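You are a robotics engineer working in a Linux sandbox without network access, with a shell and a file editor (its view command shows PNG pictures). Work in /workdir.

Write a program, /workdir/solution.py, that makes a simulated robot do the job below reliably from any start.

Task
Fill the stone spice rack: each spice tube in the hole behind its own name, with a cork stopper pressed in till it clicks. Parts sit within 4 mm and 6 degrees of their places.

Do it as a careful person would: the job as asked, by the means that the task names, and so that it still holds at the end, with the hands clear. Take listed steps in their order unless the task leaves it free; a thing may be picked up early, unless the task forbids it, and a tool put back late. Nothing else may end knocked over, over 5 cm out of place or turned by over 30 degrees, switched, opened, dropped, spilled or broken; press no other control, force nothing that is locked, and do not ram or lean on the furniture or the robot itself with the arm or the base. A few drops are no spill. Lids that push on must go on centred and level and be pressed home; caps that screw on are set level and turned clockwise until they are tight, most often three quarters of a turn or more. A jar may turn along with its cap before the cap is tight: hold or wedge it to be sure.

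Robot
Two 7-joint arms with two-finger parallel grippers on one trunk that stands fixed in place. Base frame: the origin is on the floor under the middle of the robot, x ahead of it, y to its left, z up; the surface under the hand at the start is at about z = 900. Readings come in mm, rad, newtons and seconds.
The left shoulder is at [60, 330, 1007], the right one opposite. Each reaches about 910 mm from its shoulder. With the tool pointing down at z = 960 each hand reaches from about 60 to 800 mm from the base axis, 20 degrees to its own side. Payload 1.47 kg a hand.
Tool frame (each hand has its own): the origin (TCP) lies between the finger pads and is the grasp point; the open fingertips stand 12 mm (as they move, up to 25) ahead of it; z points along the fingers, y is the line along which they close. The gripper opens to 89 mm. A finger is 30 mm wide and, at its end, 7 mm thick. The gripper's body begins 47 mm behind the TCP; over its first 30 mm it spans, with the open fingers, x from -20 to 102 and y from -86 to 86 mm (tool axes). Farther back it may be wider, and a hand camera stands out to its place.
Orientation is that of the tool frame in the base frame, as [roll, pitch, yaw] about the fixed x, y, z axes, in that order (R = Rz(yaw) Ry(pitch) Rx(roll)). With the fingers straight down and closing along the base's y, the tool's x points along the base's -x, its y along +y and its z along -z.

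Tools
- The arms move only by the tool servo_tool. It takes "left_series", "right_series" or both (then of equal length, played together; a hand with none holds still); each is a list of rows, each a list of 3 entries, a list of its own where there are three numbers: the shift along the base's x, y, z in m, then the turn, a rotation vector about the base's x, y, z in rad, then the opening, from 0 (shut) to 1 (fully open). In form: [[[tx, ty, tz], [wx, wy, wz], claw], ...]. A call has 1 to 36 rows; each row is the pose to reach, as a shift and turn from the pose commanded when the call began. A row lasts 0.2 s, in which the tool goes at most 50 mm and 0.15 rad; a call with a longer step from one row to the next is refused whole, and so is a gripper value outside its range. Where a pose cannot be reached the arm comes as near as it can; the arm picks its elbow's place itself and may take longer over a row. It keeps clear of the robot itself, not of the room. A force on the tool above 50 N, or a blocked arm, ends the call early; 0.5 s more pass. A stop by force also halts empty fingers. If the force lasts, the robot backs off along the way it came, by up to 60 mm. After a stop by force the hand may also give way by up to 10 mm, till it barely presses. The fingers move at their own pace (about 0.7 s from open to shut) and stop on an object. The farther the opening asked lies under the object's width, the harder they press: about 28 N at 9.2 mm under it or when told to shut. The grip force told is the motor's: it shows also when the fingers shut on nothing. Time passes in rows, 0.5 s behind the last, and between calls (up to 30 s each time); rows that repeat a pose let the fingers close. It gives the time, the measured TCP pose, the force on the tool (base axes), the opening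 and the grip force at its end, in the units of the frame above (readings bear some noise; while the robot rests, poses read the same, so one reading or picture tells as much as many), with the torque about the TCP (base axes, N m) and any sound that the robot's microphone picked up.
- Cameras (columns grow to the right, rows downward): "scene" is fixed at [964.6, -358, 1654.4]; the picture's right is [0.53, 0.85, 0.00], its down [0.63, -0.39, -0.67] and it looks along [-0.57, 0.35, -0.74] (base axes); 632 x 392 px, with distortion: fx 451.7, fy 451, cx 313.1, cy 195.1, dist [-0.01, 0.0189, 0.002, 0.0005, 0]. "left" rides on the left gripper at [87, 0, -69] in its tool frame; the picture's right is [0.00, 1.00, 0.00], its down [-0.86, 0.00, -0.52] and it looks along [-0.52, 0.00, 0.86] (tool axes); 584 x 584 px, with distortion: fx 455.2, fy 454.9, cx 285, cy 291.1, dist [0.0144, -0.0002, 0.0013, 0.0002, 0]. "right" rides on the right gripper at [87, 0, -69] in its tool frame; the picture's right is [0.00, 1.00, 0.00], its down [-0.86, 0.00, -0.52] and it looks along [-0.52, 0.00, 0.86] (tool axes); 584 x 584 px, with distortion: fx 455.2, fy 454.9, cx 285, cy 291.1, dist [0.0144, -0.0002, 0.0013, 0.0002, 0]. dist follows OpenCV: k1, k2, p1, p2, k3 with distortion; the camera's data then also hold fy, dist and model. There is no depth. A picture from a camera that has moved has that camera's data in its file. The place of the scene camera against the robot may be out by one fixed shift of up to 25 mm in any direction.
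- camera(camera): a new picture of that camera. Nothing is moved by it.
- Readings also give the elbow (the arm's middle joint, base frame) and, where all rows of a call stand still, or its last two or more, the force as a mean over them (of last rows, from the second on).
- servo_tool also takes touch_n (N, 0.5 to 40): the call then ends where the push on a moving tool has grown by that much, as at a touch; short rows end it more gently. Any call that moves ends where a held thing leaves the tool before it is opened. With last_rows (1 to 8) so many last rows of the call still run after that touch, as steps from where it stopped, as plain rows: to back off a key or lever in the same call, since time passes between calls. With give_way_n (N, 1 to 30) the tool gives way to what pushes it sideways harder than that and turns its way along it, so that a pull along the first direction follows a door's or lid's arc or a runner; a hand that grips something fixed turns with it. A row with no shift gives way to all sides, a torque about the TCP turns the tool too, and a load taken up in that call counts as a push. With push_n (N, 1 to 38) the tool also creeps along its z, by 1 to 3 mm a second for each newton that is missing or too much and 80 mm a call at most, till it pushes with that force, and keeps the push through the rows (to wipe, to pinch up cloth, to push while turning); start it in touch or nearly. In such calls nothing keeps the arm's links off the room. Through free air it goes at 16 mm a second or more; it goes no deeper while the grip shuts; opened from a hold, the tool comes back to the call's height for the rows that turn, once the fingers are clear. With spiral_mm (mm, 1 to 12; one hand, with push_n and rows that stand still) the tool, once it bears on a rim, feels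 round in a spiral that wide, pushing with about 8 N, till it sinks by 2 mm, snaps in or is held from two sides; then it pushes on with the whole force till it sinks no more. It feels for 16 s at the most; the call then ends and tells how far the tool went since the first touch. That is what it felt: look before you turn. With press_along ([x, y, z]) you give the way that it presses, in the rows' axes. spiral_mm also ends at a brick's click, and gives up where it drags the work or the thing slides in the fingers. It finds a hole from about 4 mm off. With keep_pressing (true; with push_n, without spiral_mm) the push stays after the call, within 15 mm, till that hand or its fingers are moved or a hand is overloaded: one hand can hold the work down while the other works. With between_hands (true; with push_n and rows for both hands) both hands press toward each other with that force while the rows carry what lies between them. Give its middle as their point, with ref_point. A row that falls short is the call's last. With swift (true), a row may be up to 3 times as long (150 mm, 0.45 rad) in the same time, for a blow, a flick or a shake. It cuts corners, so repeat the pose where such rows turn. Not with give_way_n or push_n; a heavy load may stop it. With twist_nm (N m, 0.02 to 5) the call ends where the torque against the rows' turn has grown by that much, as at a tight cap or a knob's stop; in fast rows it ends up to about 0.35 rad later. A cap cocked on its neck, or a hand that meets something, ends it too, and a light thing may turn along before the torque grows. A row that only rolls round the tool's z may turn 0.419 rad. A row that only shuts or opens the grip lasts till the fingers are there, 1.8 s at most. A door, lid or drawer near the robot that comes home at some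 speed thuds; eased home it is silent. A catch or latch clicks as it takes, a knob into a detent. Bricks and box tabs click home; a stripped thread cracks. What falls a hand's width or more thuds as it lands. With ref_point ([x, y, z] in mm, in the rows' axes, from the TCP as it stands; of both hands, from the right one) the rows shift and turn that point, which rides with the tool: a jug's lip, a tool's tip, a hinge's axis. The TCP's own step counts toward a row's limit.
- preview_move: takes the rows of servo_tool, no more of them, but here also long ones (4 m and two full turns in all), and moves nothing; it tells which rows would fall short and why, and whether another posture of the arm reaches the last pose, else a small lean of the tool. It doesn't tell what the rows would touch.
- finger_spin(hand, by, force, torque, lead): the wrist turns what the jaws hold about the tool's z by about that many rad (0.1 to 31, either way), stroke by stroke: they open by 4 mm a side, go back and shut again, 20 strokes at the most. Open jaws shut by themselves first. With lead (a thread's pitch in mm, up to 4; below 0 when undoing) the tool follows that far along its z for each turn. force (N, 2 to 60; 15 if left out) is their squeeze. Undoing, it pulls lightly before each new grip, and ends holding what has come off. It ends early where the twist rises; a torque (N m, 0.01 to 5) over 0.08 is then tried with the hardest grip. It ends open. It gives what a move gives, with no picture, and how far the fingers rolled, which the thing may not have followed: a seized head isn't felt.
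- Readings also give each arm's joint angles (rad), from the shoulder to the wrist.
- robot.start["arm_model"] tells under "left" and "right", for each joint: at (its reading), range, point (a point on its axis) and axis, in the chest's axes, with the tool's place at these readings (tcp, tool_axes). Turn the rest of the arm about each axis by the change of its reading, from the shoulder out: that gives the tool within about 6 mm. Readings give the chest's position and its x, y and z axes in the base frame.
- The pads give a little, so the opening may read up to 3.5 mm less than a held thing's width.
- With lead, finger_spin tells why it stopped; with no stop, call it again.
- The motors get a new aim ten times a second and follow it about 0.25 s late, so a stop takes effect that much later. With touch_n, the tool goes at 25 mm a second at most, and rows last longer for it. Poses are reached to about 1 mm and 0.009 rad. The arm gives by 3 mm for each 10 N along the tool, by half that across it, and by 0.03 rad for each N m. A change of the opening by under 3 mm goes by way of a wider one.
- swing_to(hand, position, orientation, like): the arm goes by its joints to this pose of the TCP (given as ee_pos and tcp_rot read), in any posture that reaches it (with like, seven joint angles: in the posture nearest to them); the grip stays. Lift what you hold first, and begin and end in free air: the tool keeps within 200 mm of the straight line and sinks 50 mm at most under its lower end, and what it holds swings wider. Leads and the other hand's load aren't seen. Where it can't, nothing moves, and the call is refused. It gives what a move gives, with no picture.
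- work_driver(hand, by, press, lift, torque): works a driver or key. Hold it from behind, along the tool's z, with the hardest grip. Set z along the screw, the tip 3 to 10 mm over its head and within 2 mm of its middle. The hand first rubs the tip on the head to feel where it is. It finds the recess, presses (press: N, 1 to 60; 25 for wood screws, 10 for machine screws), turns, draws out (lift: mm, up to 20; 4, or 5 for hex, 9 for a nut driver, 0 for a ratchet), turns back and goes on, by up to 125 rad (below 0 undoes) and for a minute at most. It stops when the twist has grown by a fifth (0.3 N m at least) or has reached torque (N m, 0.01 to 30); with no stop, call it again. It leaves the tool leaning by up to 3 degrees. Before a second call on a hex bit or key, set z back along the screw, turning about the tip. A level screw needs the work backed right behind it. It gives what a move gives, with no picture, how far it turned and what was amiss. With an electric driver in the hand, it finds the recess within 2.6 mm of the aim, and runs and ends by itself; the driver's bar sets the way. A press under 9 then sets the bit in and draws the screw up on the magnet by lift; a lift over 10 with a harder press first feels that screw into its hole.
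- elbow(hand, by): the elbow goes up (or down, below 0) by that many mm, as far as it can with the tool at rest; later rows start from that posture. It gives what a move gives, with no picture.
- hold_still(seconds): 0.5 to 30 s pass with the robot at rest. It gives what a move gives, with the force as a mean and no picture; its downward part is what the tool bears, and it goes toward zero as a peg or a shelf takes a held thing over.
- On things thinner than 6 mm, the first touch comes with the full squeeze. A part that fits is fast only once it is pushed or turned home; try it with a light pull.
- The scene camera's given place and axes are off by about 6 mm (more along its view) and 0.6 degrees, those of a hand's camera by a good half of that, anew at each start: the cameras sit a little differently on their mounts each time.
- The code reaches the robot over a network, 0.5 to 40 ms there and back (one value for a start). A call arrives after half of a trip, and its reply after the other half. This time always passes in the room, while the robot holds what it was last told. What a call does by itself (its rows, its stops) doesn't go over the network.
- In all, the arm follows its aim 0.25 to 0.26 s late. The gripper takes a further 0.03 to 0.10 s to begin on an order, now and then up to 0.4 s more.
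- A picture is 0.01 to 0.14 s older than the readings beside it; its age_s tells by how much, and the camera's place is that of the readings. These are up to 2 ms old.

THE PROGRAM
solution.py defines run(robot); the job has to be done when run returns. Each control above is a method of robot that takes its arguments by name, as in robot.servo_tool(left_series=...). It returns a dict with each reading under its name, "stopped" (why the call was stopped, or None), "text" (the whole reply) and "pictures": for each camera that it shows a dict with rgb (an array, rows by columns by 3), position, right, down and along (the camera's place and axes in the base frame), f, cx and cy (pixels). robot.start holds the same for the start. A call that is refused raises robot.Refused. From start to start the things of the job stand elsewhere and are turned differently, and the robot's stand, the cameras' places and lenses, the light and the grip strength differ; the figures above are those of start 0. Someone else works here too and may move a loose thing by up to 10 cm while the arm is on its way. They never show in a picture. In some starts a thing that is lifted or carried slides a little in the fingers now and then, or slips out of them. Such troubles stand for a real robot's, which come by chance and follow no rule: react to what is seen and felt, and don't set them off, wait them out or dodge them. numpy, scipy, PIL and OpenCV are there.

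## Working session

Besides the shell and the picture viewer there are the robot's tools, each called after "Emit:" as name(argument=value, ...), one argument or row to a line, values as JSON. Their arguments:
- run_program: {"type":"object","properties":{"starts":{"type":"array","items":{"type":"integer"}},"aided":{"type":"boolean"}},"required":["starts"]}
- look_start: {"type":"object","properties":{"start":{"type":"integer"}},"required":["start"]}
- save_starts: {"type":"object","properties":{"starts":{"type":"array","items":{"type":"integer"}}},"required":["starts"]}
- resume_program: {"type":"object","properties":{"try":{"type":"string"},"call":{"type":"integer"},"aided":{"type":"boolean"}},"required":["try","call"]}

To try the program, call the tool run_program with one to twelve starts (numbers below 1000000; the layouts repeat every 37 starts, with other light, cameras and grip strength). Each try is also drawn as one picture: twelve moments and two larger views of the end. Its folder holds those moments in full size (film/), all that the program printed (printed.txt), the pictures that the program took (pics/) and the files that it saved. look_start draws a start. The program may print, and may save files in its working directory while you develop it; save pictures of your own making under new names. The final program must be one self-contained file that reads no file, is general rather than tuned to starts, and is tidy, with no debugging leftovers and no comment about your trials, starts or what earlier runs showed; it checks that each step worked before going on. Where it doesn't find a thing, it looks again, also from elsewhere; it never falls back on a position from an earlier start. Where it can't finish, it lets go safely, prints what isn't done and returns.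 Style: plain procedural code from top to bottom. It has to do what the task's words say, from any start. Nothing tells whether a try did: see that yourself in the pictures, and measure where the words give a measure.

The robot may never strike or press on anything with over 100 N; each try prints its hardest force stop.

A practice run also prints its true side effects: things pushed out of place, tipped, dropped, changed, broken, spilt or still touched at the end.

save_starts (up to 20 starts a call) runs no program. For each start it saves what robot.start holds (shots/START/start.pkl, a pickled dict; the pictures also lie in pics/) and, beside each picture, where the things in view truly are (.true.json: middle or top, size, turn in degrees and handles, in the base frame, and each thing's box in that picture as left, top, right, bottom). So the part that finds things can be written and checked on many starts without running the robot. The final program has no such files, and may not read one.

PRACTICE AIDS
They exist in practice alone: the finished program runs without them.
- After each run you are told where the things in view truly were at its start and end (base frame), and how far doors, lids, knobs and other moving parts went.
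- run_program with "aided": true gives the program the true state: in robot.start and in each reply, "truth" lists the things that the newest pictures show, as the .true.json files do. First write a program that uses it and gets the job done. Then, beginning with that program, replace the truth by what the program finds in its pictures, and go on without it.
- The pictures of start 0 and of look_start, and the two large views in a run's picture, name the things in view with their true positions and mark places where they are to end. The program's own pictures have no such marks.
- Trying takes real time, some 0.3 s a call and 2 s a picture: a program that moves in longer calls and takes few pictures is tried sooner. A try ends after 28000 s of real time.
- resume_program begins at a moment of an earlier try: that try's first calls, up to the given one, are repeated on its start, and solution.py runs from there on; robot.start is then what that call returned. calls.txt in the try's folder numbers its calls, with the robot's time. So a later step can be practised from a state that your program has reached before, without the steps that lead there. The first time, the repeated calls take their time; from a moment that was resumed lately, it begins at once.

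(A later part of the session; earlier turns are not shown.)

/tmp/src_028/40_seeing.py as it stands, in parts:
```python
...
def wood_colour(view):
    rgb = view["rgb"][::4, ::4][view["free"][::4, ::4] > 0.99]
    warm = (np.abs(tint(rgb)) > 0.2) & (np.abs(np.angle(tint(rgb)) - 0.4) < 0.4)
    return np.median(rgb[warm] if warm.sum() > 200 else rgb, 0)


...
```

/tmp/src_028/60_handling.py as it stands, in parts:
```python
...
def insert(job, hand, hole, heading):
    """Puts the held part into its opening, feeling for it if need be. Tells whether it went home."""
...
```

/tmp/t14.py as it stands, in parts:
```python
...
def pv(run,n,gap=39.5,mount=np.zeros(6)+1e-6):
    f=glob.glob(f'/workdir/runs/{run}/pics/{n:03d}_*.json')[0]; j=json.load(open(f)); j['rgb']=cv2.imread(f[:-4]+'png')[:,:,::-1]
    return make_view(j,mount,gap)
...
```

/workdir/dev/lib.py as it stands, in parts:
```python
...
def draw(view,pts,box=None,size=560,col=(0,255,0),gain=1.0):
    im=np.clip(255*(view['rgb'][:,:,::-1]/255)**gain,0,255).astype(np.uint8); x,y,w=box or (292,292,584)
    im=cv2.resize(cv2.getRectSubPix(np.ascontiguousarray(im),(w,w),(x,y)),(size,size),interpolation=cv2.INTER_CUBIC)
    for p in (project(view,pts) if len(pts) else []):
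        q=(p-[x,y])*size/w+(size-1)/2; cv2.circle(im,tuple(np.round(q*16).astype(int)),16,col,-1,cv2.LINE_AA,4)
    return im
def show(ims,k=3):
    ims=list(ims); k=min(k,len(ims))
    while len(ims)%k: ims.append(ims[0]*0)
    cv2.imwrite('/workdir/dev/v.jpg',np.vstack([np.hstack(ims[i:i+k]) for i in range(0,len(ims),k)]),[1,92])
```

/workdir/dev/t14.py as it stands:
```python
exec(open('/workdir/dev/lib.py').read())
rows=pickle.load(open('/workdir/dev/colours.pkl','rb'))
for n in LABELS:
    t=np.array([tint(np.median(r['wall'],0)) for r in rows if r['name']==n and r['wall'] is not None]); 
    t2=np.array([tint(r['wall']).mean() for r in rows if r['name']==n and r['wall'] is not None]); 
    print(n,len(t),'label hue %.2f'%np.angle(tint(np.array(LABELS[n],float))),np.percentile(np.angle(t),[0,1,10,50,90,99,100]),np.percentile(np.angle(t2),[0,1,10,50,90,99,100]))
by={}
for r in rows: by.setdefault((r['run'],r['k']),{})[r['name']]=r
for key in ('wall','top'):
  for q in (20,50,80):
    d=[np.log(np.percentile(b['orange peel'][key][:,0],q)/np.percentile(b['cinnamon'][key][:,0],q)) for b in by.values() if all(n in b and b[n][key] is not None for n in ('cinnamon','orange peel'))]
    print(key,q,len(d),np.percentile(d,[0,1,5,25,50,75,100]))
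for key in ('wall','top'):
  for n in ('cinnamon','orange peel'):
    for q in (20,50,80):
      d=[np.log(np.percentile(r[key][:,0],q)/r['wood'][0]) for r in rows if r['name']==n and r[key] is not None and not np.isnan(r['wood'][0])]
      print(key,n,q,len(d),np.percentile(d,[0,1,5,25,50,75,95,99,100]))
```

```bash
cd /workdir && cat src/00_head.py src/10_camera.py src/15_shapes.py src/45_fallen.py; cat /tmp/t14.py; cat dev/lib.py dev/ed.py
```

```text
"""Fills the stone spice rack: each tube into the hole behind its name, then a cork pressed into each tube.

Lengths are in mm, angles in rad, places in the robot's base frame. The hands work leaning away from
the robot with their cameras on top: that gives them more reach, and the cameras look straight down.
A hand's attitude is a heading (the way it points, seen from above) and a tilt (from straight down).
"""
import itertools

import cv2
import numpy as np
from scipy.ndimage import gaussian_filter1d
from scipy.optimize import least_squares, linear_sum_assignment
from scipy.spatial.transform import Rotation

UP = np.array([0.0, 0.0, 1.0])
TABLE = 900.0

# The rack, in its own frame.
LABELS = {"cinnamon": (150, 90, 35), "cloves": (220, 40, 35), "star anise": (125, 60, 160),
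          "cardamom": (55, 140, 75), "orange peel": (245, 125, 45), "allspice": (50, 110, 190),
          "ginger": (245, 205, 70)}
# How the tubes look in light that gives the table this colour: the label on the side, and the spice from above.
WOOD = (220, 143, 87)
LOOKS = {"cinnamon": [(95, 50, 15), (125, 75, 55)], "cloves": [(130, 35, 20), (80, 60, 45)],
         "star anise": [(70, 25, 75), (100, 65, 50)], "cardamom": [(40, 70, 25), (125, 125, 70)],
         "orange peel": [(135, 60, 10), (195, 110, 55)], "allspice": [(35, 55, 90), (85, 70, 55)],
         "ginger": [(145, 105, 10), (165, 135, 80)]}
RACK_HALF = np.array([157.5, 37.5])
RACK_TOP = TABLE + 38
PITCH = 43.0
HOLES = np.array([(PITCH * k, 14.2) for k in range(-3, 4)])
HOLE_RADIUS = 14.3
HOLE_FLOOR = TABLE + 8
STRIP = (-34.8, -6.1)
LABEL_HALF = 20.0
# Discs that cover the rack as seen from above: x, y, radius.
RACK_DISCS = [(x, 0, 41.5) for x in np.linspace(-117, 117, 8)] + [
    (i * x, j * y, radius) for x, y, radius in ((139, 19, 20), (152, 32, 7)) for i in (1, -1) for j in (1, -1)]

# The parts. band: radius, lower and upper height and top bevel of what shows best (a tube's label, a cork's head).
# top: the height of the surface that shows from above (the spice, the cork's top).
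# grip: the height at which the tool's axis crosses the part's; ahead: how far that lies ahead of the TCP.
# seat: the height of the part's foot when it is in place. open, loose: finger gaps to take it and to let go.
# pushes: the forces (N) with which it is pushed home, the gentlest first.
# rests: how it may lie after a fall, as the lean of its axis and the height of its band's middle.
# tilts: the range of the hand's tilt in which it can be stood on the table.
TUBE = {"radius": 13.5, "height": 110.0, "band": (13.6, 41.5, 86.0, 0.0), "top": 74.0, "grip": 88.0,
        "ahead": 7.0, "seat": HOLE_FLOOR, "open": 36.0, "loose": 33.0, "pushes": (7, 12),
        "rests": [(np.pi / 2, 13.5)], "tilts": (-0.66, 1.26)}
CORK = {"radius": 15.0, "height": 27.0, "band": (15.0, 15.7, 26.0, 1.25), "top": 27.0, "grip": 20.5,
        "ahead": 15.5, "seat": HOLE_FLOOR + 97, "open": 39.5, "loose": 36.0, "pushes": (7, 12, 20),
        "rests": [(0.0, 20.85), (1.27, 15.9), (np.pi / 2, 15.0), (np.pi, 6.15)], "tilts": (-0.46, 1.02)}
CARRIER_TOP = TABLE + 30
POT_RADIUS, POT_TOP, POT_HANDLE = 118.0, TABLE + 150, 45.0
PLANT_RADIUS, PLANT_TOP = 100.0, TABLE + 240

# The robot.
SIDES = {"left": 1, "right": -1}
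SHOULDERS = {"left": np.array([60.0, 330.0, 1007.0]), "right": np.array([60.0, -330.0, 1007.0])}
WRIST_BEHIND, WRIST_ASIDE, ARM_SPAN = 247.0, 76.0, 632.0
PARKING = {"left": np.array([480.0, 340.0, 1200.0]), "right": np.array([480.0, -450.0, 1200.0])}
ELBOW_ASIDE = 410.0
FULL_GAP = 89.0
CAMERA_AT = np.array([87.0, 0.0, -69.0])
CAMERA_AXES = np.array([[0, -0.8556, -0.5176], [1, 0, 0], [0, -0.5176, 0.8556]])
LOOK_TILT = np.radians(31)
HAND_BOXES = [((-28, -55, -80), (28, 55, -47)), ((-38, -55, -160), (38, 55, -80)),
              ((-60, -40, -125), (-28, 40, -85)), ((28, -30, -110), (110, 30, -58)),
              ((-48, -48, -300), (48, 48, -160)), ((-128, -92, -295), (-48, 92, -198))]
FREE_HEIGHT = TABLE + 190
CARRY_HEIGHT = TABLE + 240
SURVEY_HEIGHT = TABLE + 340
TILTS = np.radians([6, 13, 19, 25, 31, 37, 43, 49, 55, 60])
HEADINGS = np.radians(np.arange(-150, 151, 4))

# When to give up: steps in all, and setbacks in a row.
MOST_STEPS, MOST_SETBACKS = 70, 6


class Setback(Exception):
    """A step did not work out; the program looks again and goes on from what it finds."""


def finger_boxes(gap):
    """One finger with its links as boxes in the tool frame."""
    inner, tip = gap / 2, np.sqrt(55.0 ** 2 - (gap / 2 - 9) ** 2) - 29.9
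    return [((-15, inner, tip - 8), (15, inner + 7, tip)),
            ((-16, inner, tip - 48), (16, inner + 13.5, tip - 8)),
            ((-19, inner, tip - 62), (19, inner + 32, tip - 42)),
            ((-12, inner + 10, tip - 85), (12, 60 + 0.6 * inner, tip - 55))]
# ---------------------------------------------------------------- pictures


def flat(angle):
    return np.array([np.cos(angle), np.sin(angle), 0.0])


def at_height(point, z):
    return np.array([point[0], point[1], z], float)


def wrap(angle):
    return (angle + np.pi) % (2 * np.pi) - np.pi


def make_view(picture, mount=np.zeros(6), gap=None):
    """A picture with its camera; mount is the camera's shift and turn from its given place."""
    u, _, vt = np.linalg.svd(np.stack([picture["right"], picture["down"], picture["along"]], 1).astype(float))
    rgb = np.asarray(picture["rgb"], np.float32)
    view = {"given": (np.array(picture["position"], float), u @ vt),
            "K": np.array([[picture["f"], 0, picture["cx"]], [0, picture.get("fy", picture["f"]), picture["cy"]],
                           [0, 0, 1.0]]),
            "dist": np.array(picture.get("dist", np.zeros(5)), float),
            "rgb": rgb, "log": np.log(cv2.GaussianBlur(rgb, (0, 0), 0.7) + 14),
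            "free": np.ones(rgb.shape[:2], np.float32)}
    view["free"][[0, 1, -2, -1]] = view["free"][:, [0, 1, -2, -1]] = 0
    view = remount(view, mount)
    if gap is not None:
        mask_fingers(view, gap)
    return view


def remount(view, mount):
    place, axes = view["given"]
    return {**view, "mount": mount, "at": place + axes @ mount[:3],
            "axes": axes @ Rotation.from_rotvec(mount[3:]).as_matrix()}


def project(view, points):
    q = (np.asarray(points, float) - view["at"]) @ view["axes"]
    depth = np.maximum(q[..., 2], 1e-3)
    x, y = np.clip(q[..., 0] / depth, -1.6, 1.6), np.clip(q[..., 1] / depth, -1.6, 1.6)
    k1, k2, p1, p2, k3 = view["dist"]
    r2 = np.minimum(x * x + y * y, 1.5)
    gain = 1 + r2 * (k1 + r2 * (k2 + r2 * k3))
    u = x * gain + 2 * p1 * x * y + p2 * (r2 + 2 * x * x)
    v = y * gain + p1 * (r2 + 2 * y * y) + 2 * p2 * x * y
    return np.stack([u, v], -1) * np.diag(view["K"])[:2] + view["K"][:2, 2]


def onto_plane(view, pixels, z):
    """Where the rays of these pixels meet the level plane at height z."""
    plain = cv2.undistortPoints(np.asarray(pixels, float).reshape(-1, 1, 2), view["K"], view["dist"]).reshape(-1, 2)
    rays = np.c_[plain, np.ones(len(plain))] @ view["axes"].T
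    return view["at"] + rays * ((z - view["at"][2]) / rays[:, 2])[:, None]


def read_pixels(image, pixels):
    listed = np.zeros((-(-pixels[..., 0].size // 1024) * 1024, 2), np.float32)
    listed[:pixels[..., 0].size] = pixels.reshape(-1, 2)
    values = cv2.remap(image, listed.reshape(-1, 1024, 2), None, cv2.INTER_LINEAR)
    return values.reshape((-1,) + image.shape[2:])[:pixels[..., 0].size].reshape(pixels.shape[:-1] + image.shape[2:])


def sample(view, layer, points):
    return read_pixels(view[layer], project(view, points))


def level_grid(middle, span, step, z):
    ticks = np.arange(-span, span + step / 2, step)
    x, y = np.meshgrid(middle[0] + ticks, middle[1] + ticks, indexing="ij")
    return np.stack([x, y, np.full_like(x, z)], -1)


def blank_out(view, corners, margin=3):
    """Marks the outline of these points as hidden."""
    hull = cv2.convexHull(np.round(project(view, corners)).astype(np.int32))
    cv2.fillConvexPoly(view["free"], hull, 0)
    cv2.polylines(view["free"], [hull], True, 0, 2 * margin)


def mask_fingers(view, gap):
    place, axes = view["given"]
    tool = axes @ CAMERA_AXES.T
    tcp = place - tool @ CAMERA_AT
    for low, high in finger_boxes(gap):
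        for side in (1, -1):
            corners = np.array(list(itertools.product(*zip(low, high)))) * [1, side, 1]
            blank_out(view, tcp + corners @ tool.T, 3 if view["mount"].any() else 24)


def find_edges(view, points, normals, width, sign=0):
    """Shift along each normal to the strongest edge (sign: +1 grows brighter, 0 any change), and its strength."""
    steps = np.linspace(-width - 0.5, width + 0.5, int(8 * width) + 5)
    pixels = project(view, points[:, None] + steps[:, None] * normals[:, None])
    slope = gaussian_filter1d(read_pixels(view["log"], pixels), 1.0, axis=1, order=1, mode="nearest")
    slope /= np.linalg.norm(pixels[:, -1] - pixels[:, 0], axis=1)[:, None, None] / (len(steps) - 1) + 1e-6
    slope = sign * slope.mean(2) if sign else np.sqrt((slope ** 2).mean(2))
    best = 1 + np.argmax(slope[:, 1:-1] * (1 - 0.4 * (steps[1:-1] / width) ** 2), 1)
    before, peak, after = (slope[np.arange(len(points)), best + k] for k in (-1, 0, 1))
    fine = np.clip(0.5 * (before - after) / np.minimum(before - 2 * peak + after, -1e-6), -1, 1)
    shift = steps[best] + fine * (steps[1] - steps[0])
    seen = read_pixels(view["free"], pixels).min(1) > 0.99
    return shift, np.where(seen, np.maximum(peak, 1e-3), 0)


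def shifted_sum(layer, offsets, step):
    """For each cell, the sum of the layer at these offsets (mm) from it."""
    cells = np.round(np.asarray(offsets)[:, :2] / step).astype(int)
    pad = np.abs(cells).max() + 1
    wide = cv2.copyMakeBorder(layer, pad, pad, pad, pad, cv2.BORDER_CONSTANT, value=0)
    total = np.zeros_like(layer)
    for i, j in cells + pad:
        total += wide[i:i + layer.shape[0], j:j + layer.shape[1]]
    return total


def tint(rgb):
    """Colour without brightness: a vector whose direction is the hue and whose length the saturation."""
    r, g, b = np.moveaxis(rgb / (rgb.max(-1, keepdims=True) + 8), -1, 0)
    return (r - (g + b) / 2) + 1j * 0.866 * (g - b)


def like_label(rgb, name):
    """0 to 1: how well colours fit the label of this spice."""
    seen, wanted = tint(rgb), tint(np.array(LABELS[name], float))
    hue = np.exp(-(np.angle(seen * np.conj(wanted)) / 0.35) ** 2)
    return (hue * np.clip((np.abs(seen) - 0.12) / 0.15, 0, 1)).astype(np.float32)


def colour_gap(seen, wanted):
    """How much two colours differ; their brightness counts for less than their hue."""
    miss = np.log(np.add(seen, 25.0) / np.add(wanted, 25.0))
    return ((miss - miss.mean()) ** 2).sum() + 0.5 * miss.mean() ** 2
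# ---------------------------------------------------------------- round things in pictures


def unit(vector):
    return vector / (np.linalg.norm(vector, axis=-1, keepdims=True) + 1e-9)


def flat_ring(count):
    angles = np.arange(count) * 2 * np.pi / count
    return np.c_[np.cos(angles), np.sin(angles), np.zeros(count)]


def ring_map(views, grid, radius, faint=0.04):
    """For each cell of a level grid, how clearly (0 to 1) the views show a circle of this radius round it."""
    step = grid[1, 0, 0] - grid[0, 0, 0]
    ticks = np.arange(-int(radius / step) - 3, int(radius / step) + 4) * step
    spoke = ticks[:, None] + 1j * ticks[None]
    ring = np.exp(-((np.abs(spoke) - radius) / step) ** 2)
    ring /= ring.sum()
    facing = ring * np.exp(2j * np.angle(spoke))
    total, in_view = 0, 0
    for view in views:
        pixels = project(view, grid)
        image = cv2.GaussianBlur(read_pixels(view["log"], pixels), (0, 0), 0.6)
        free = cv2.erode(read_pixels(view["free"], pixels), np.ones((3, 3)))
        slope = np.gradient(image, axis=0) + 1j * np.gradient(image, axis=1)
        edge = (slope ** 2).mean(2)
        edge *= free / (np.abs(edge) + faint ** 2)
        total += sum(cv2.filter2D(np.float32(part(edge)), -1, part(facing), borderType=cv2.BORDER_CONSTANT)
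                     for part in (np.real, np.imag))
        in_view += cv2.filter2D(free, -1, ring, borderType=cv2.BORDER_CONSTANT)
    return total / np.maximum(in_view + 0.1, 0.6)


def peaks(score, grid, least, apart, count):
    """The places of the highest scores, no two of them close together."""
    score, found = score.copy(), []
    while len(found) < count and score.max() > least:
        cell = np.unravel_index(np.argmax(score), score.shape)
        found.append(grid[cell])
        score[np.linalg.norm(grid - grid[cell], axis=-1) < apart] = -np.inf
    return found


def band_outline(eye, foot, axis, radius, low, high, bevel):
    """Points on the outline of a band round an axis, each with the direction that crosses the outline there.

    The outline is the circle that faces the eye, the near halves of the other one and of the bevel, and the two sides.
    """
    sides = np.arange(low + 5, high - 4, 6)
    if (eye - foot) @ axis < low:
        low, high, bevel = high, low, 0
    to_eye = eye - foot - axis * ((eye - foot) @ axis)
    near, distance = unit(to_eye + 1e-6), np.linalg.norm(to_eye)
    edge = np.arccos(min(radius / max(distance, 1e-6), 1.0))
    arcs = [(radius, high, angle, 0) for angle in np.arange(48) * np.pi / 24]
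    if bevel:
        arcs += [(radius - bevel, high + bevel, angle, 0) for angle in np.linspace(-1.2, 1.2, 13)]
    if distance > radius + 4:
        arcs += [(radius, low, angle, 0) for angle in np.linspace(-edge, edge, 21)]
        arcs += [(radius, z, angle, 1) for z in sides for angle in (edge, -edge)]
    radii, heights, angles, upright = np.array(arcs).T[..., None]
    spokes = np.cos(angles) * near + np.sin(angles) * np.cross(axis, near)
    points = foot + radii * spokes + heights * axis
    return points, unit(np.cross(points - eye, np.where(upright, axis, np.cross(axis, spokes))))


def outline_score(view, points, across):
    """How strongly (0 to 1) the picture shows edges at these points; leading axes of points are kept."""
    half = across * np.linalg.norm(points - view["at"], axis=-1, keepdims=True) / view["K"][0, 0]
    one, two = project(view, points + half), project(view, points - half)
    contrast = np.linalg.norm(read_pixels(view["log"], one) - read_pixels(view["log"], two), axis=-1)
    free = read_pixels(view["free"], one)
    return (contrast / (contrast + 0.15) * free).sum(-1) / (free.sum(-1) + 0.1 * free.shape[-1])


def fit_outline(views, shape, pose_of, start, widths, spread):
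    """Moves a band (shape: radius, low, high, bevel) onto the edges in the views.

    pose_of turns the numbers that are fitted into the band's foot and axis; spread is how far each may stray.
    Gives the numbers and the share of the outline in view that lies on an edge.
    """
    numbers, share = np.array(start, float), 0.0
    for width in widths:
        foot, axis = pose_of(numbers)
        marks, in_view = [], 0
        for view in views:
            points, across = band_outline(view["at"], foot, axis, *shape)
            shift, strength = find_edges(view, points, across, width)
            marks.append(np.c_[points - foot, across, shift][strength > 0.015])
            in_view += (strength > 0).sum()
        marks = np.vstack(marks)
        if len(marks) < 15:
            return numbers, 0.0

        def misses(trial):
            new_foot, new_axis = pose_of(trial)
            moved = new_foot - foot + np.cross(np.cross(axis, new_axis), marks[:, :3])
            return np.r_[(moved * marks[:, 3:6]).sum(1) - marks[:, 6], 0.2 * (trial - start) / spread]

        fit = least_squares(misses, numbers, loss="cauchy", f_scale=width / 4, x_scale=spread)
        numbers, share = fit.x, (np.abs(fit.fun[:len(marks)]) < 0.45).sum() / in_view
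    return numbers, share


def fit_standing(views, shape, foot, widths=(2.0, 1.0, 0.7), leeway=0.01):
    """Refines the foot of an upright thing (leeway: how unsure its height is); also gives the share that fits."""
    return fit_outline(views, shape, lambda place: (place, UP), foot, widths, np.array([5.0, 5.0, leeway]))
# ---------------------------------------------------------------- finding a part that has fallen


def standing_out(contrast, part):
    """Three numbers for a colour relative to the wood: how dark it is, and the two hues that tell this part best."""
    red, green, blue = np.moveaxis(contrast, -1, 0)
    dark, reddish, yellowish = np.maximum(-red - 0.2, 0) / 0.4, (red - green) / 0.3, (green - blue) / 0.6
    tan = np.maximum(green - 0.6 * red - 0.4 * blue, 0) / 0.08 * (red > -0.35)
    numbers = np.clip(np.stack([dark, reddish, tan if part is CORK else yellowish], -1), -1, 1)
    return np.float32(numbers * ((1, 0.4, 0.7) if part is CORK else (0.7, 1, 1)))


def against_wood(view, part):
    """The view with a layer that tells how each pixel stands out from the table; what isn't table is hidden."""
    colour = view["log"] - np.log(wood_colour(view) + 14)
    foreign = np.abs(colour - colour.mean(2, keepdims=True)).max(2) > 0.2
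    size = int(45 * view["K"][0, 0] / (view["at"][2] - TABLE)) | 1
    disc = cv2.getStructuringElement(cv2.MORPH_ELLIPSE, (size, size))
    free = view["free"] * (1 - cv2.dilate(cv2.morphologyEx(np.uint8(foreign), cv2.MORPH_OPEN, disc), np.ones((5, 5))))
    wood = (free * ~foreign * (np.abs(colour[..., 0]) < 0.25))[..., None]
    around = cv2.GaussianBlur(colour * wood, (0, 0), 15) / (cv2.GaussianBlur(wood, (0, 0), 15)[..., None] + 0.02)
    return {**view, "free": free, "contrast": standing_out(colour - around, part)}


def pieces(thing):
    """A part as cylinders along its axis, its band first: radius, lower and upper end, and how it stands out."""
    if thing["part"] is CORK:
        shapes = [(14.7, 14.7, 27, (110, 59, 25)), (11.2, 0, 14.7, (202, 140, 75))]
    else:
        shapes = [(13.5, 41.5, 86, 0.85 * np.array(LABELS[thing["name"]]) - (0, 0, 15)),
                  (13.3, 0, 41.5, 0.5 * np.add(LOOKS[thing["name"]][1], (130, 100, 85))),
                  (13.3, 86, 110, (175, 128, 90))]
    return [(*shape, standing_out(np.log(np.add(colour, 14) / np.add(WOOD, 14)), thing["part"]))
            for *shape, colour in shapes]


def band_height(part):
    return (part["band"][1] + part["band"][2]) / 2


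def leaning(heading, lean):
    return np.sin(lean) * flat(heading) + np.cos(lean) * UP


def portrait(eye, thing, foot, axis):
    """Points that cover a part and a margin round it as seen from the eye, and what to expect at each."""
    middle, size = foot + axis * thing["part"]["height"] / 2, thing["part"]["height"] / 2 + 12
    side = unit(np.cross(eye - middle, axis + 1e-3))
    cells = level_grid((0, 0), 1, 1 / 12, 0).reshape(-1, 3)
    points = middle + 25 * cells[:, :1] * side + size * cells[:, 1:2] * unit(np.cross(eye - middle, side))
    rays = (points - foot)[:, None] + np.arange(-40, 40)[:, None] * unit(points - eye)[:, None]
    heights = rays @ axis
    radii = np.sqrt(np.maximum((rays ** 2).sum(-1) - heights ** 2, 0))
    wanted, nearest = np.zeros_like(points), np.full(len(points), np.inf)
    for radius, low, high, looks in pieces(thing):
        inside = (radii < radius) & (heights > low) & (heights < high)
        hit = inside.any(1) & (inside.argmax(1) < nearest)
        wanted[hit], nearest[hit] = looks, inside.argmax(1)[hit]
    return points, wanted


def likeness_at(view, thing, middle, axis, shifts):
    """How well (up to 1) the view shows the part with its band's middle here, for each of the shifts."""
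    points, wanted = portrait(view["at"], thing, middle - axis * band_height(thing["part"]), axis)
    pixels = project(view, points) + (project(view, middle + shifts) - project(view, middle))[:, None]
    seen, free = read_pixels(view["contrast"], pixels), read_pixels(view["free"], pixels)[..., None]
    seen = (seen - (seen * free).sum(1, keepdims=True) / (free.sum(1, keepdims=True) + 1e-6)) * free
    seen, wanted = seen.reshape(len(shifts), -1), (wanted - wanted.mean(0)).ravel()
    return seen @ unit(wanted) / np.maximum(np.linalg.norm(seen, axis=1), 0.7 * np.linalg.norm(wanted))


def resting_guesses(views, thing, place):
    """Ways in which the part may rest near this place, the likeliest first: likeness, x, y, heading, lean, z."""
    shifts, guesses = level_grid((0, 0), 15, 2.5, 0).reshape(-1, 3), []
    for lean, height in thing["part"]["rests"]:
        for heading in np.arange(24) * np.pi / 12 if 0 < lean < np.pi else [0]:
            middle, axis = at_height(place, TABLE + height), leaning(heading, lean)
            likeness = np.mean([likeness_at(view, thing, middle, axis, shifts) for view in views], 0)
            guesses.append((likeness.max(), *(middle + shifts[likeness.argmax()])[:2], heading, lean, middle[2]))
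    return sorted(guesses, reverse=True)


def fit_resting(views, thing, place):
    """The foot and axis of the part that the views show resting near this place, or None."""
    part, fits = thing["part"], []
    views, weight = [against_wood(view, part) for view in views], 1.0 if part is CORK else 0.3
    for _, x, y, heading, lean, z in resting_guesses(views, thing, place)[:10]:
        def pose_of(numbers):
            axis = leaning(numbers[2], lean)
            return at_height(numbers, z) - axis * band_height(part), axis

        numbers, share = fit_outline(views, part["band"], pose_of, [x, y, heading], (3, 1.5, 1), np.array([5, 5, 0.3]))
        foot, axis = pose_of(numbers)
        likeness = np.mean([likeness_at(view, thing, at_height(numbers, z), axis, np.zeros((1, 3))) for view in views])
        bonus = 0.3 * (share - 0.5) * (abs(axis[2]) if part is CORK else 1)
        fits.append((likeness + weight * share, likeness + bonus, foot, axis))
        log("fit_resting", round(likeness, 2), round(share, 2), numbers, lean)
    _, certainty, foot, axis = max(fits, key=lambda fit: fit[0])
    return (foot, axis) if certainty > (0.6 if part is CORK else 0.45) else None


def spot_strays(job, view, thing, middle):
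    """Places where the view may show this part resting on the table, the likeliest first."""
    view = against_wood(without(view, job, standing(job), rack=True), thing["part"])
    grid, band = level_grid(middle, 280, 2.5, TABLE + 15), pieces(thing)[0][3]
    seen = sample(view, "contrast", grid) * sample(view, "free", grid)[..., None]
    like = np.clip(seen @ band / (band @ band), 0, 1) * (unit(seen) @ unit(band)) ** 2
    foreign = np.clip(2 * np.linalg.norm(seen, axis=-1) - 0.6, 0, 1)
    blobs = cv2.GaussianBlur(like, (0, 0), 4) * (1 - cv2.GaussianBlur(foreign, (0, 0), 16)) ** 2
    guesses = [resting_guesses([view], thing, place)[0] for place in peaks(blobs, grid, 0.06, 35, 6)]
    log("spot_strays", np.array(guesses))
    least = 0.55 if thing["part"] is CORK else 0.38
    return [at_height(guess[1:], TABLE + 15) for guess in sorted(guesses, reverse=True) if guess[0] > least]


def inspect(job, hand, thing, place):
    """Looks at a place from close by in two attitudes; gives the foot and axis of the part there, or None."""
    slanted = 0.17 if np.linalg.norm(place - SHOULDERS[hand]) < 700 else 0.9
    views = [without(look_at(job, hand, place, FREE_HEIGHT + higher, tilt=tilt), job, standing(job), rack=True)
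             for higher, tilt in ((0, LOOK_TILT), (40, slanted))]
    note_pots(job, views[:1])
    views = [view for view in views if sample(view, "free", place + 12 * flat_ring(12)).mean() > 0.5]
    return fit_resting(views, thing, place) if views else None


def find_fallen(job, thing, last_place):
    """Searches the table for a part, working outward from its last place; gives its foot and axis, or None."""
    spots = [np.array([x, y, TABLE]) for x in (480, 740) for y in (-450, -175, 100, 380)]
    tried = []
    for spot in [at_height(last_place, TABLE)] + sorted(spots, key=lambda spot: np.linalg.norm(spot - last_place)):
        hand = hand_for(spot, job["working"] or "right")
        view = look_at(job, hand, spot, SURVEY_HEIGHT)
        note_pots(job, [view])
        for place in spot_strays(job, view, thing, spot)[:3]:
            hand = hand_for(place, hand)
            if depth_inside(job, [place])[0] > -150 and in_the_open(job, place) and place[0] > 280 \
                    and np.linalg.norm(place - SHOULDERS[hand]) < 800 \
                    and all(np.linalg.norm(place - other) > 8 for other in tried):
                tried.append(place)
                pose = inspect(job, hand, thing, place)
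                if pose:
                    log_fallen(job, thing, pose)
                    return pose
    return None
import sys; sys.path.insert(0,'/workdir/dev')
from lib import *
def log(*a): print(*a)
import lib; lib.log=log
def pv(run,n,gap=39.5,mount=np.zeros(6)+1e-6):
    f=glob.glob(f'/workdir/runs/{run}/pics/{n:03d}_*.json')[0]; j=json.load(open(f)); j['rgb']=cv2.imread(f[:-4]+'png')[:,:,::-1]
    return make_view(j,mount,gap)
if __name__=='__main__':
  job={'things':[],'held':{'left':None,'right':None},'rack':np.array([619,-35,np.radians(-15)]),'pots':[],'plants':[]}
  v=pv('028_start1010',526); print(spot_corks(job,v,np.array([485,-375,900.]),130))
  grid = level_grid(np.array([485,-375,900.]), 130, 1.25, TABLE + CORK["band"][2]); S=ring_map([v], grid, 15)
  for top in peaks(S, grid, 0.2, 26, 6): print(top,S[np.linalg.norm(grid-top,axis=-1)<.1],fit_standing([v], CORK["band"], at_height(top, TABLE)))
  show([draw(pv('028_start1010',n),[],size=500) for n in (526,529,555,585)],4)
import glob,pickle,json,time
for f in sorted(glob.glob('/workdir/src/*.py')): exec(compile(open(f).read(),f,'exec'))
np.set_printoptions(suppress=True,precision=2,linewidth=200)
def ld(run,n,mount=np.zeros(6)):
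    r,st=pickle.load(open(f'/workdir/runs/{run}/{n}.pkl','rb')); cam=list(r['pictures'])[0]
    v=make_view(r['pictures'][cam],mount,st.get(cam+'_finger_gap')); v['truth']=r.get('truth',[]); v['st']=st; return v
def tru(v,name): return [t for t in v['truth'] if name in t['name']]
def log(*a): pass
def log_truth(*a): pass
def lj(run,k):
    import os
    d=sorted(glob.glob(f'/workdir/runs/{run}*'))[0]
    job=pickle.load(open(f'{d}/j{k:03d}.pkl','rb'))
    for t in job['things']: t['part']=TUBE if t['part']['height']>50 else CORK
    for h in job['held'].values():
        if h: h['part']=h['thing']['part']
    fs=sorted((f for f in glob.glob(f'{d}/pics/*.png') if not os.path.basename(f).startswith('000')),key=lambda f:int(os.path.basename(f).split('_')[0]))
    pic={**job['pic'],'rgb':cv2.imread(fs[k-1])[:,:,::-1]}; hand=job['hand']
    return job,hand,make_view(pic,job['mount'][hand],finger_gap(job,hand))
def draw(view,pts,box=None,size=560,col=(0,255,0),gain=1.0):
    im=np.clip(255*(view['rgb'][:,:,::-1]/255)**gain,0,255).astype(np.uint8); x,y,w=box or (292,292,584)
    im=cv2.resize(cv2.getRectSubPix(np.ascontiguousarray(im),(w,w),(x,y)),(size,size),interpolation=cv2.INTER_CUBIC)
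    for p in (project(view,pts) if len(pts) else []):
        q=(p-[x,y])*size/w+(size-1)/2; cv2.circle(im,tuple(np.round(q*16).astype(int)),16,col,-1,cv2.LINE_AA,4)
    return im
def show(ims,k=3):
    ims=list(ims); k=min(k,len(ims))
    while len(ims)%k: ims.append(ims[0]*0)
    cv2.imwrite('/workdir/dev/v.jpg',np.vstack([np.hstack(ims[i:i+k]) for i in range(0,len(ims),k)]),[1,92])
def sub(f,a,b,n=1):
    import glob
    f=glob.glob(f'/workdir/src/{f}*.py')[0]
    s=open(f).read(); assert s.count(a)==n,(f,a,s.count(a)); open(f,'w').write(s.replace(a,b))
def func(f,name,new):
    import glob,re
    f=glob.glob(f'/workdir/src/{f}*.py')[0]
    s=open(f).read(); a=s.index(f'def {name}('); m=re.search(r'\n\n\n(?=\S)',s[a:]); b=a+m.start() if m else len(s.rstrip('\n'))
    s=s[:a]+new.strip('\n')+s[b:] if new.strip() else s[:a].rstrip('\n')+s[b:]
    open(f,'w').write(s)
```

```bash
cd /workdir && ls runs | tail -40; cat runs/028_start1005/printed.txt; cat runs/028_start1010/printed.txt | head -40; ls runs/028_start1010
```

```text
022_start445
022_start447
022_start448
022_start451
022_start452
022_start454
022_start457
022_start459
022_start463
022_start467
022_start471
022_start477
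023_start471
024_start471
025_start481
025_start484
025_start489
025_start491
025_start494
025_start496
025_start499
025_start503
025_start505
025_start508
025_start511
025_start515
026_start489
027_start489
028_start1000
028_start1001
028_start1002
028_start1003
028_start1004
028_start1005
028_start1006
028_start1007
028_start1008
028_start1009
028_start1010
028_start1011
Setback: the right hand was held up on its way
The rack is filled and corked.
Setback: the right hand was held up on its way
Setback: the left hand was held up on its way
Setback: the right hand was held up on its way
Setback: the right hand was held up on its way
Setback: the left hand was held up on its way
Setback: the right hand was held up on its way
Not done: the cinnamon tube is not corked; the cloves tube is not corked; the star anise tube is not corked; the cardamom tube is not corked
calls.txt
film
film.png
pics
printed.txt
solution.py
```

```bash
cd /workdir && cat src/30_motion.py; head -c 1500 runs/028_start1005/calls.txt; grep -n -i -E "stop|short|block|touch" runs/028_start1005/calls.txt | cut -c1-220 | head -40
```

```text
# ---------------------------------------------------------------- moving


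def tool_axes(heading, tilt):
    x = np.cos(tilt) * flat(heading) + np.sin(tilt) * UP
    z = np.sin(tilt) * flat(heading) - np.cos(tilt) * UP
    return np.stack([x, np.cross(z, x), z], 1)


def attitude(axes):
    """Heading and tilt of these tool axes."""
    return np.arctan2(axes[0, 1], -axes[1, 1]), np.arctan2(axes[2, 0], -axes[2, 2])


def other_hand(hand):
    return "left" if hand == "right" else "right"


def hand_for(place, usual="right"):
    """The hand on the side of this place; near the middle, the usual one."""
    return usual if abs(place[1]) < 130 else "left" if place[1] > 0 else "right"


def bearing(hand, place):
    return np.arctan2(place[1] - SHOULDERS[hand][1], place[0] - SHOULDERS[hand][0])


def stretch(hand, place, pointing):
    """How far the arm has to span for a TCP at this place with the fingers pointing this way."""
    to_wrist = place - WRIST_BEHIND * pointing - SHOULDERS[hand]
    along = (to_wrist * pointing).sum(-1)
    return np.hypot(along, np.sqrt(np.maximum((to_wrist ** 2).sum(-1) - along ** 2, 0)) - WRIST_ASIDE)


def within_reach(hand, place, axes):
    """The place, drawn toward the shoulder as far as the arm's span requires."""
    for _ in range(200):
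        if stretch(hand, place, axes[:, 2]) <= ARM_SPAN:
            break
        place = place - 3 * flat(bearing(hand, place - WRIST_BEHIND * axes[:, 2]))
    return place


def order(job, control, **arguments):
    reply = getattr(job["robot"], control)(**arguments)
    job["now"].update(reply)
    log_reply(job, control, arguments, reply)
    return reply


def hand_pose(job, hand):
    return (np.array(job["now"][hand + "_ee_pos"], float),
            Rotation.from_euler("xyz", job["now"][hand + "_tcp_rot"]).as_matrix())


def finger_gap(job, hand):
    return job["now"][hand + "_finger_gap"]


def play(job, hand, shifts, turns, **options):
    rows = [[(shift / 1000).tolist(), turn.tolist(), job["gap"][hand] / FULL_GAP] for shift, turn in zip(shifts, turns)]
    reply = order(job, "servo_tool", **{hand + "_series": rows}, **options)
    job["clicked"] |= "snap" in reply["text"] or "click" in reply["text"]
    return reply


def stay(job, hand, rows=1, **options):
    return play(job, hand, np.zeros((rows, 3)), np.zeros((rows, 3)), **options)


def set_gap(job, hand, gap):
    job["gap"][hand] = gap
    stay(job, hand)


def move(job, hand, path, axes=None, step=45.0, settle=1, **options):
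    """Takes the TCP along the path while it turns to the axes (if given). Tells whether it got through unstopped.

    A long way is gone in stages, so that the elbow can be brought in before it swings out far.
    """
    place, now = hand_pose(job, hand)
    corners = np.vstack([place, path])
    distances = np.r_[0, np.cumsum(np.linalg.norm(np.diff(corners, axis=0), axis=1) + 1e-6)]
    first, last = np.array(attitude(now)), np.array(attitude(now if axes is None else axes))
    count = int(max(distances[-1] / step, np.linalg.norm(last - first) / 0.125)) + 1
    stride = (distances[-1] + 150 * np.linalg.norm(last - first)) / count
    done = 0
    while done < count:
        if done:
            mind_elbow(job, hand)
        room = max(0.75 * (ELBOW_ASIDE - abs(job["now"][hand + "_elbow"][1])), 45)
        upto = min(done + int(np.clip(round(room / stride), 1, 24)), count)
        shares = np.minimum(np.arange(done + 1, upto + 1 + settle * (upto == count)) / count, 1)
        place, now = hand_pose(job, hand)
        shifts = np.stack([np.interp(shares * distances[-1], distances, line) for line in corners.T], 1) - place
        turns = np.array([Rotation.from_matrix(tool_axes(*(first + share * (last - first))) @ now.T).as_rotvec()
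                          for share in shares]) * (axes is not None)
        lead_in = int(max(np.linalg.norm(shifts[0]) / 48, np.linalg.norm(turns[0]) / 0.14)) + 2
        shifts, turns = (np.vstack([np.linspace(0, rows[0], lead_in)[1:-1], rows]) for rows in (shifts, turns))
        if play(job, hand, shifts, turns, **options)["stopped"]:
            return False
        done = upto
    return True


def is_at(job, hand, place, axes, slack):
    now_place, now_axes = hand_pose(job, hand)
    return (np.linalg.norm(now_place - place) < slack
            and Rotation.from_matrix(now_axes @ axes.T).magnitude() < 0.01 * slack)


def check_hold(job, hand):
    """Raises a setback if the hand has lost what it held."""
    held = job["held"][hand]
    if held and finger_gap(job, hand) < 2 * held["part"]["radius"] - 6:
        held["thing"]["foot"] = hand_pose(job, hand)[0]
        job["held"][hand] = None
        lose(job, held["thing"], "a part slipped out of the fingers")


def reach(job, hand, path, axes, slack=3.0, **options):
    """Moves through free air and makes sure that the hand gets there with its load."""
    path = np.atleast_2d(path)
    for _ in range(3):
        move(job, hand, path, axes, **options)
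        check_hold(job, hand)
        if is_at(job, hand, path[-1], axes, slack):
            return
        if np.linalg.norm(job["now"][hand + "_ft_force"]) > 4 or "blocked" in str(job["now"]["stopped"]):
            break
        mind_elbow(job, hand)
        path = path[min(np.argmin(np.linalg.norm(path - hand_pose(job, hand)[0], axis=1)) + 1, len(path) - 1):]
    raise Setback(f"the {hand} hand was held up on its way")


def way_up(hand, place, axes, height):
    """The path from a place straight up to a height; it bends toward the shoulder where the arm's reach ends."""
    return np.array([within_reach(hand, at_height(place, z), axes)
                     for z in np.linspace(place[2], max(height, place[2]), 9)])


def safe_height(job, hand):
    held = job["held"][hand]
    return CARRY_HEIGHT if held and held["part"] is TUBE else FREE_HEIGHT


def rise(job, hand):
    place, axes = hand_pose(job, hand)
    if place[2] < safe_height(job, hand) - 3:
        move(job, hand, way_up(hand, place, axes, safe_height(job, hand))[1:], step=25, settle=0)
        check_hold(job, hand)


def travel(job, hand, place, axes):
    """Goes to a pose above everything that stands on the table, with the other hand out of the way."""
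    if job["working"] == other_hand(hand):
        park(job, other_hand(hand))
    job["working"] = hand
    rise(job, hand)
    (start, before), goal = hand_pose(job, hand), at_height(place, max(place[2], safe_height(job, hand)))
    goal = within_reach(hand, goal, axes)
    for share in (0.25, 0.5, 0.75):
        between = start + share * (goal - start)
        turned = tool_axes(*np.average([attitude(before), attitude(axes)], 0, (1 - share, share)))
        if stretch(hand, between, turned[:, 2]) > ARM_SPAN + 3:
            move(job, hand, within_reach(hand, between, turned), turned, settle=0)
    reach(job, hand, goal, axes, 5.0)
    mind_elbow(job, hand)


def swing(job, hand, place, axes, angles):
    """Takes the arm by its joints to this pose, in the posture nearest to these angles. Tells whether it went."""
    try:
        order(job, "swing_to", hand=hand, position=place.tolist(), like=list(map(float, angles)),
              orientation=Rotation.from_matrix(axes).as_euler("xyz").tolist())
    except job["robot"].Refused:
        return False
    return True


def arm_bearing(job, hand):
    """The way from the shoulder to the wrist, seen from above."""
    place, axes = hand_pose(job, hand)
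    return bearing(hand, place - WRIST_BEHIND * axes[:, 2])


def elbow_aside(job, hand):
    """How far the elbow has swung outward from over the line from shoulder to wrist."""
    outward = flat(arm_bearing(job, hand) + SIDES[hand] * np.pi / 2)
    return (job["now"][hand + "_elbow"] - SHOULDERS[hand]) @ outward


def wrist_flipped(job, hand):
    """Whether the forearm has turned half round, so that the wrist bends the way in which it has little room."""
    angles = job["now"][hand + "_joint angles"]
    return abs(angles[4]) > 1.6 and angles[5] < -0.3


def untwist(job, hand):
    """Untwists shoulder and wrist, with the elbow just inside that line; for a wide swing the hand goes up first."""
    angles, flipped = job["now"][hand + "_joint angles"], wrist_flipped(job, hand)
    lean, lift = angles[1] * np.cos(angles[2]), np.outer((0.5, 1), 50 * UP)
    inward, wide = 0.35 * np.sign(lean), abs(angles[2]) > 1 or flipped
    wrist = [wrap(angles[4] + np.pi), -angles[5], wrap(angles[6] + np.pi)] if flipped else angles[4:]
    if wide:
        play(job, hand, lift, 0 * lift)
    swing(job, hand, *hand_pose(job, hand),
          [inward - SIDES[hand] * arm_bearing(job, hand), lean, -inward, angles[3], *wrist])
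    if wide:
        play(job, hand, -lift, 0 * lift)


def mind_elbow(job, hand):
    """Keeps the elbow bent, high and close to the robot, since there may be a wall beside it, and the arm untwisted."""
    (place, axes), angles = hand_pose(job, hand), job["now"][hand + "_joint angles"]
    if angles[3] < 0.3 and place[2] > FREE_HEIGHT - 60:
        place = within_reach(hand, place, axes) - 30 * flat(arm_bearing(job, hand))
        swing(job, hand, place, axes, [angles[0], angles[1] - 0.5, angles[2], 1.2, *angles[4:]])
    if abs(elbow_aside(job, hand)) > 110 and place[2] > FREE_HEIGHT - 60:
        order(job, "elbow", hand=hand, by=150)
    far_out = abs(job["now"][hand + "_elbow"][1]) > ELBOW_ASIDE - 45 and elbow_aside(job, hand) > -20
    twisted = abs(job["now"][hand + "_joint angles"][2]) > 1 or wrist_flipped(job, hand)
    if (far_out or twisted) and place[2] > safe_height(job, hand) - 15 \
            and stretch(hand, place + 50 * UP, axes[:, 2]) < ARM_SPAN - 25:
        untwist(job, hand)


def park(job, hand):
    job["working"] = None
    rise(job, hand)
    move(job, hand, PARKING[hand], tool_axes(0, held_tilt(job, hand)), settle=0)


def unfold(job, hand):
    """Swings the arm to its parking place, elbow up and camera on top."""
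    if not swing(job, hand, PARKING[hand], tool_axes(0, LOOK_TILT), [0, -0.7, 0, 2.1, 0, 1.4, 0]):
        park(job, hand)
    mind_elbow(job, hand)
1 3.2 s swing_to
2 6.6 s swing_to
3 7.5 s servo_tool
4 8.5 s servo_tool
5 9.4 s servo_tool
6 10.6 s servo_tool
7 11.3 s servo_tool
8 11.4 s camera
9 14.0 s servo_tool
10 15.0 s servo_tool
11 16.8 s servo_tool
12 18.5 s servo_tool
13 19.3 s servo_tool
14 20.0 s servo_tool
15 20.8 s servo_tool
16 21.5 s servo_tool
17 22.3 s servo_tool
18 23.2 s servo_tool
19 23.9 s servo_tool
20 25.4 s servo_tool
21 27.2 s servo_tool
22 27.9 s servo_tool
23 27.9 s camera
24 29.2 s servo_tool
25 30.1 s servo_tool
26 31.2 s servo_tool
27 32.2 s servo_tool
28 32.9 s servo_tool
29 33.0 s camera
30 34.2 s servo_tool
31 35.8 s servo_tool
32 36.6 s servo_tool
33 37.6 s servo_tool
34 38.4 s servo_tool
35 38.4 s camera
36 39.2 s servo_tool
37 40.0 s servo_tool
38 41.0 s servo_tool
39 41.7 s servo_tool
40 43.2 s servo_tool
41 44.2 s servo_tool
42 45.7 s servo_tool
43 45.7 s camera
44 47.1 s servo_tool
45 48.5 s servo_tool
46 49.2 s servo_tool
47 49.3 s camera
48 51.2 s servo_tool
49 52.4 s servo_tool
50 53.9 s servo_tool
51 54.0 s camera
52 55.4 s servo_tool
53 56.1 s servo_tool
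54 56.9 s servo_tool
55 57.9 s swing_to
56 58.7 s servo_tool
57 59.5 s servo_tool
58 60.2 s servo_tool
59 61.0 s servo_tool
60 61.9 s servo_tool
61 63.7 s servo_tool
62 64.8 s servo_tool
63 65.9 s servo_tool
64 66.7 s servo_tool
65 67.6 s servo_tool
66 68.7 s servo_tool
67 70.2 s servo_tool
68 70.2 s camera
69 71.4 s servo_tool
70 72.7 s servo_tool
71 73.8 s servo_tool
72 74.6 s servo_tool
73 74.6 s camera
74 76.2 s servo_tool
75
```

```bash
cd /workdir && cat > /tmp/t15.py <<'E'
import sys; sys.path.insert(0,'/tmp')
from t14 import *
import os
rows=[]
for d in sorted(glob.glob('/workdir/runs/*'))+sorted(glob.glob('/workdir/shots/*')):
    for hand in ('left','right'):
        fs=sorted(glob.glob(f'{d}/pics/*_{hand}.png'))
        if not fs: continue
        fs=fs[1:12:3] if len(fs)>3 else fs[:1]
        w=[]
        for f in fs:
            rgb=cv2.imread(f)[:,:,::-1].astype(np.float32)
            v={'rgb':rgb,'free':np.ones(rgb.shape[:2])}
            w.append(wood_colour(v))
        rows.append((d.split('/workdir/')[1],hand,np.median(w,0),len(fs)))
rows.sort(key=lambda r:r[2][1])
print(len(rows))
for r in rows[:10]+rows[-25:]: print(r)
E
python /tmp/t15.py
```

```text
346
('shots/16', 'left', array([39., 31., 24.], dtype=float32), 1)
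('shots/5', 'left', array([62., 50., 40.], dtype=float32), 1)
('shots/15', 'left', array([72., 51., 37.], dtype=float32), 1)
('shots/3', 'left', array([73., 55., 45.], dtype=float32), 1)
('shots/30', 'left', array([76., 57., 42.], dtype=float32), 1)
('shots/7', 'left', array([72., 57., 47.], dtype=float32), 1)
('shots/28', 'left', array([86., 68., 53.], dtype=float32), 1)
('runs/018_start302', 'left', array([173. , 106.5,  60. ], dtype=float32), 4)
('runs/007_start18', 'right', array([186. , 113. ,  58.5], dtype=float32), 4)
('shots/13', 'left', array([184., 113.,  60.], dtype=float32), 1)
('runs/025_start491', 'left', array([254. , 169.5,  96.5], dtype=float32), 4)
('runs/012_start35', 'left', array([246.5, 170.5, 109. ], dtype=float32), 4)
('runs/017_start239', 'left', array([254.5, 170.5, 100.5], dtype=float32), 4)
('runs/028_start1009', 'right', array([254. , 171. , 111.5], dtype=float32), 4)
('shots/12', 'right', array([254., 171., 115.], dtype=float32), 1)
('shots/22', 'right', array([253., 171., 108.], dtype=float32), 1)
('runs/016_start196', 'right', array([248.5, 171.5, 121.5], dtype=float32), 4)
('runs/021_start435', 'right', array([254. , 171.5, 110. ], dtype=float32), 4)
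('runs/021_start423', 'right', array([249.5, 172. , 112. ], dtype=float32), 4)
('runs/019_start304', 'left', array([254., 173., 107.], dtype=float32), 1)
('runs/022_start457', 'left', array([253.5, 173.5,  97. ], dtype=float32), 4)
('runs/012_start1', 'right', array([254. , 174. , 124.5], dtype=float32), 4)
('runs/011_start8', 'left', array([254. , 174.5, 118. ], dtype=float32), 4)
('runs/007_start1', 'right', array([254.5, 175. , 121.5], dtype=float32), 4)
('shots/28', 'right', array([254., 176., 115.], dtype=float32), 1)
('shots/36', 'right', array([254., 176., 114.], dtype=float32), 1)
('runs/013_start40', 'right', array([254. , 177. , 106.5], dtype=float32), 4)
('runs/018_start312', 'left', array([253.5, 177. , 120. ], dtype=float32), 4)
('runs/012_start3', 'right', array([254. , 177.5, 113. ], dtype=float32), 4)
('runs/018_start308', 'right', array([254. , 178.5,  95. ], dtype=float32), 4)
('shots/35', 'left', array([254., 181., 121.], dtype=float32), 1)
('runs/017_start222', 'left', array([254.5, 185. , 119. ], dtype=float32), 4)
('shots/35', 'right', array([254., 185., 124.], dtype=float32), 1)
('shots/8', 'left', array([254., 185., 123.], dtype=float32), 1)
('runs/028_start1010', 'right', array([253.5, 197. , 121. ], dtype=float32), 4)
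```

```bash
cd /workdir && cat > /tmp/t16.py <<'E'
import sys; sys.path.insert(0,'/tmp')
from t14 import *
fs=sorted(glob.glob('/workdir/runs/028_start1010/pics/*_right.png'),key=lambda f:int(f.split('/')[-1].split('_')[0]))
ns=[int(f.split('/')[-1].split('_')[0]) for f in fs]
print(ns)
sel=[n for n in ns if n<530]
sel=sel[::max(1,len(sel)//11)][:11]+[526]
print(sel)
show([draw(pv('028_start1010',n),[],size=380) for n in sel],4)
E
python /tmp/t16.py
```

```text
[0, 29, 36, 40, 47, 52, 55, 126, 132, 141, 150, 526, 529, 532, 544, 547, 555, 563, 566, 570, 582, 585, 619, 633, 638, 643, 651, 658, 667, 735, 777, 783, 790, 793, 796, 804, 807, 848, 862, 866, 871, 879, 886, 894, 928, 932, 941, 945, 950, 955, 965, 1011, 1052, 1060, 1066, 1070, 1073, 1076, 1085, 1088, 1126, 1133, 1145, 1149, 1203, 1234, 1239, 1245, 1248, 1251, 1258, 1261, 1271]
[0, 29, 36, 40, 47, 52, 55, 126, 132, 141, 150, 526]
```

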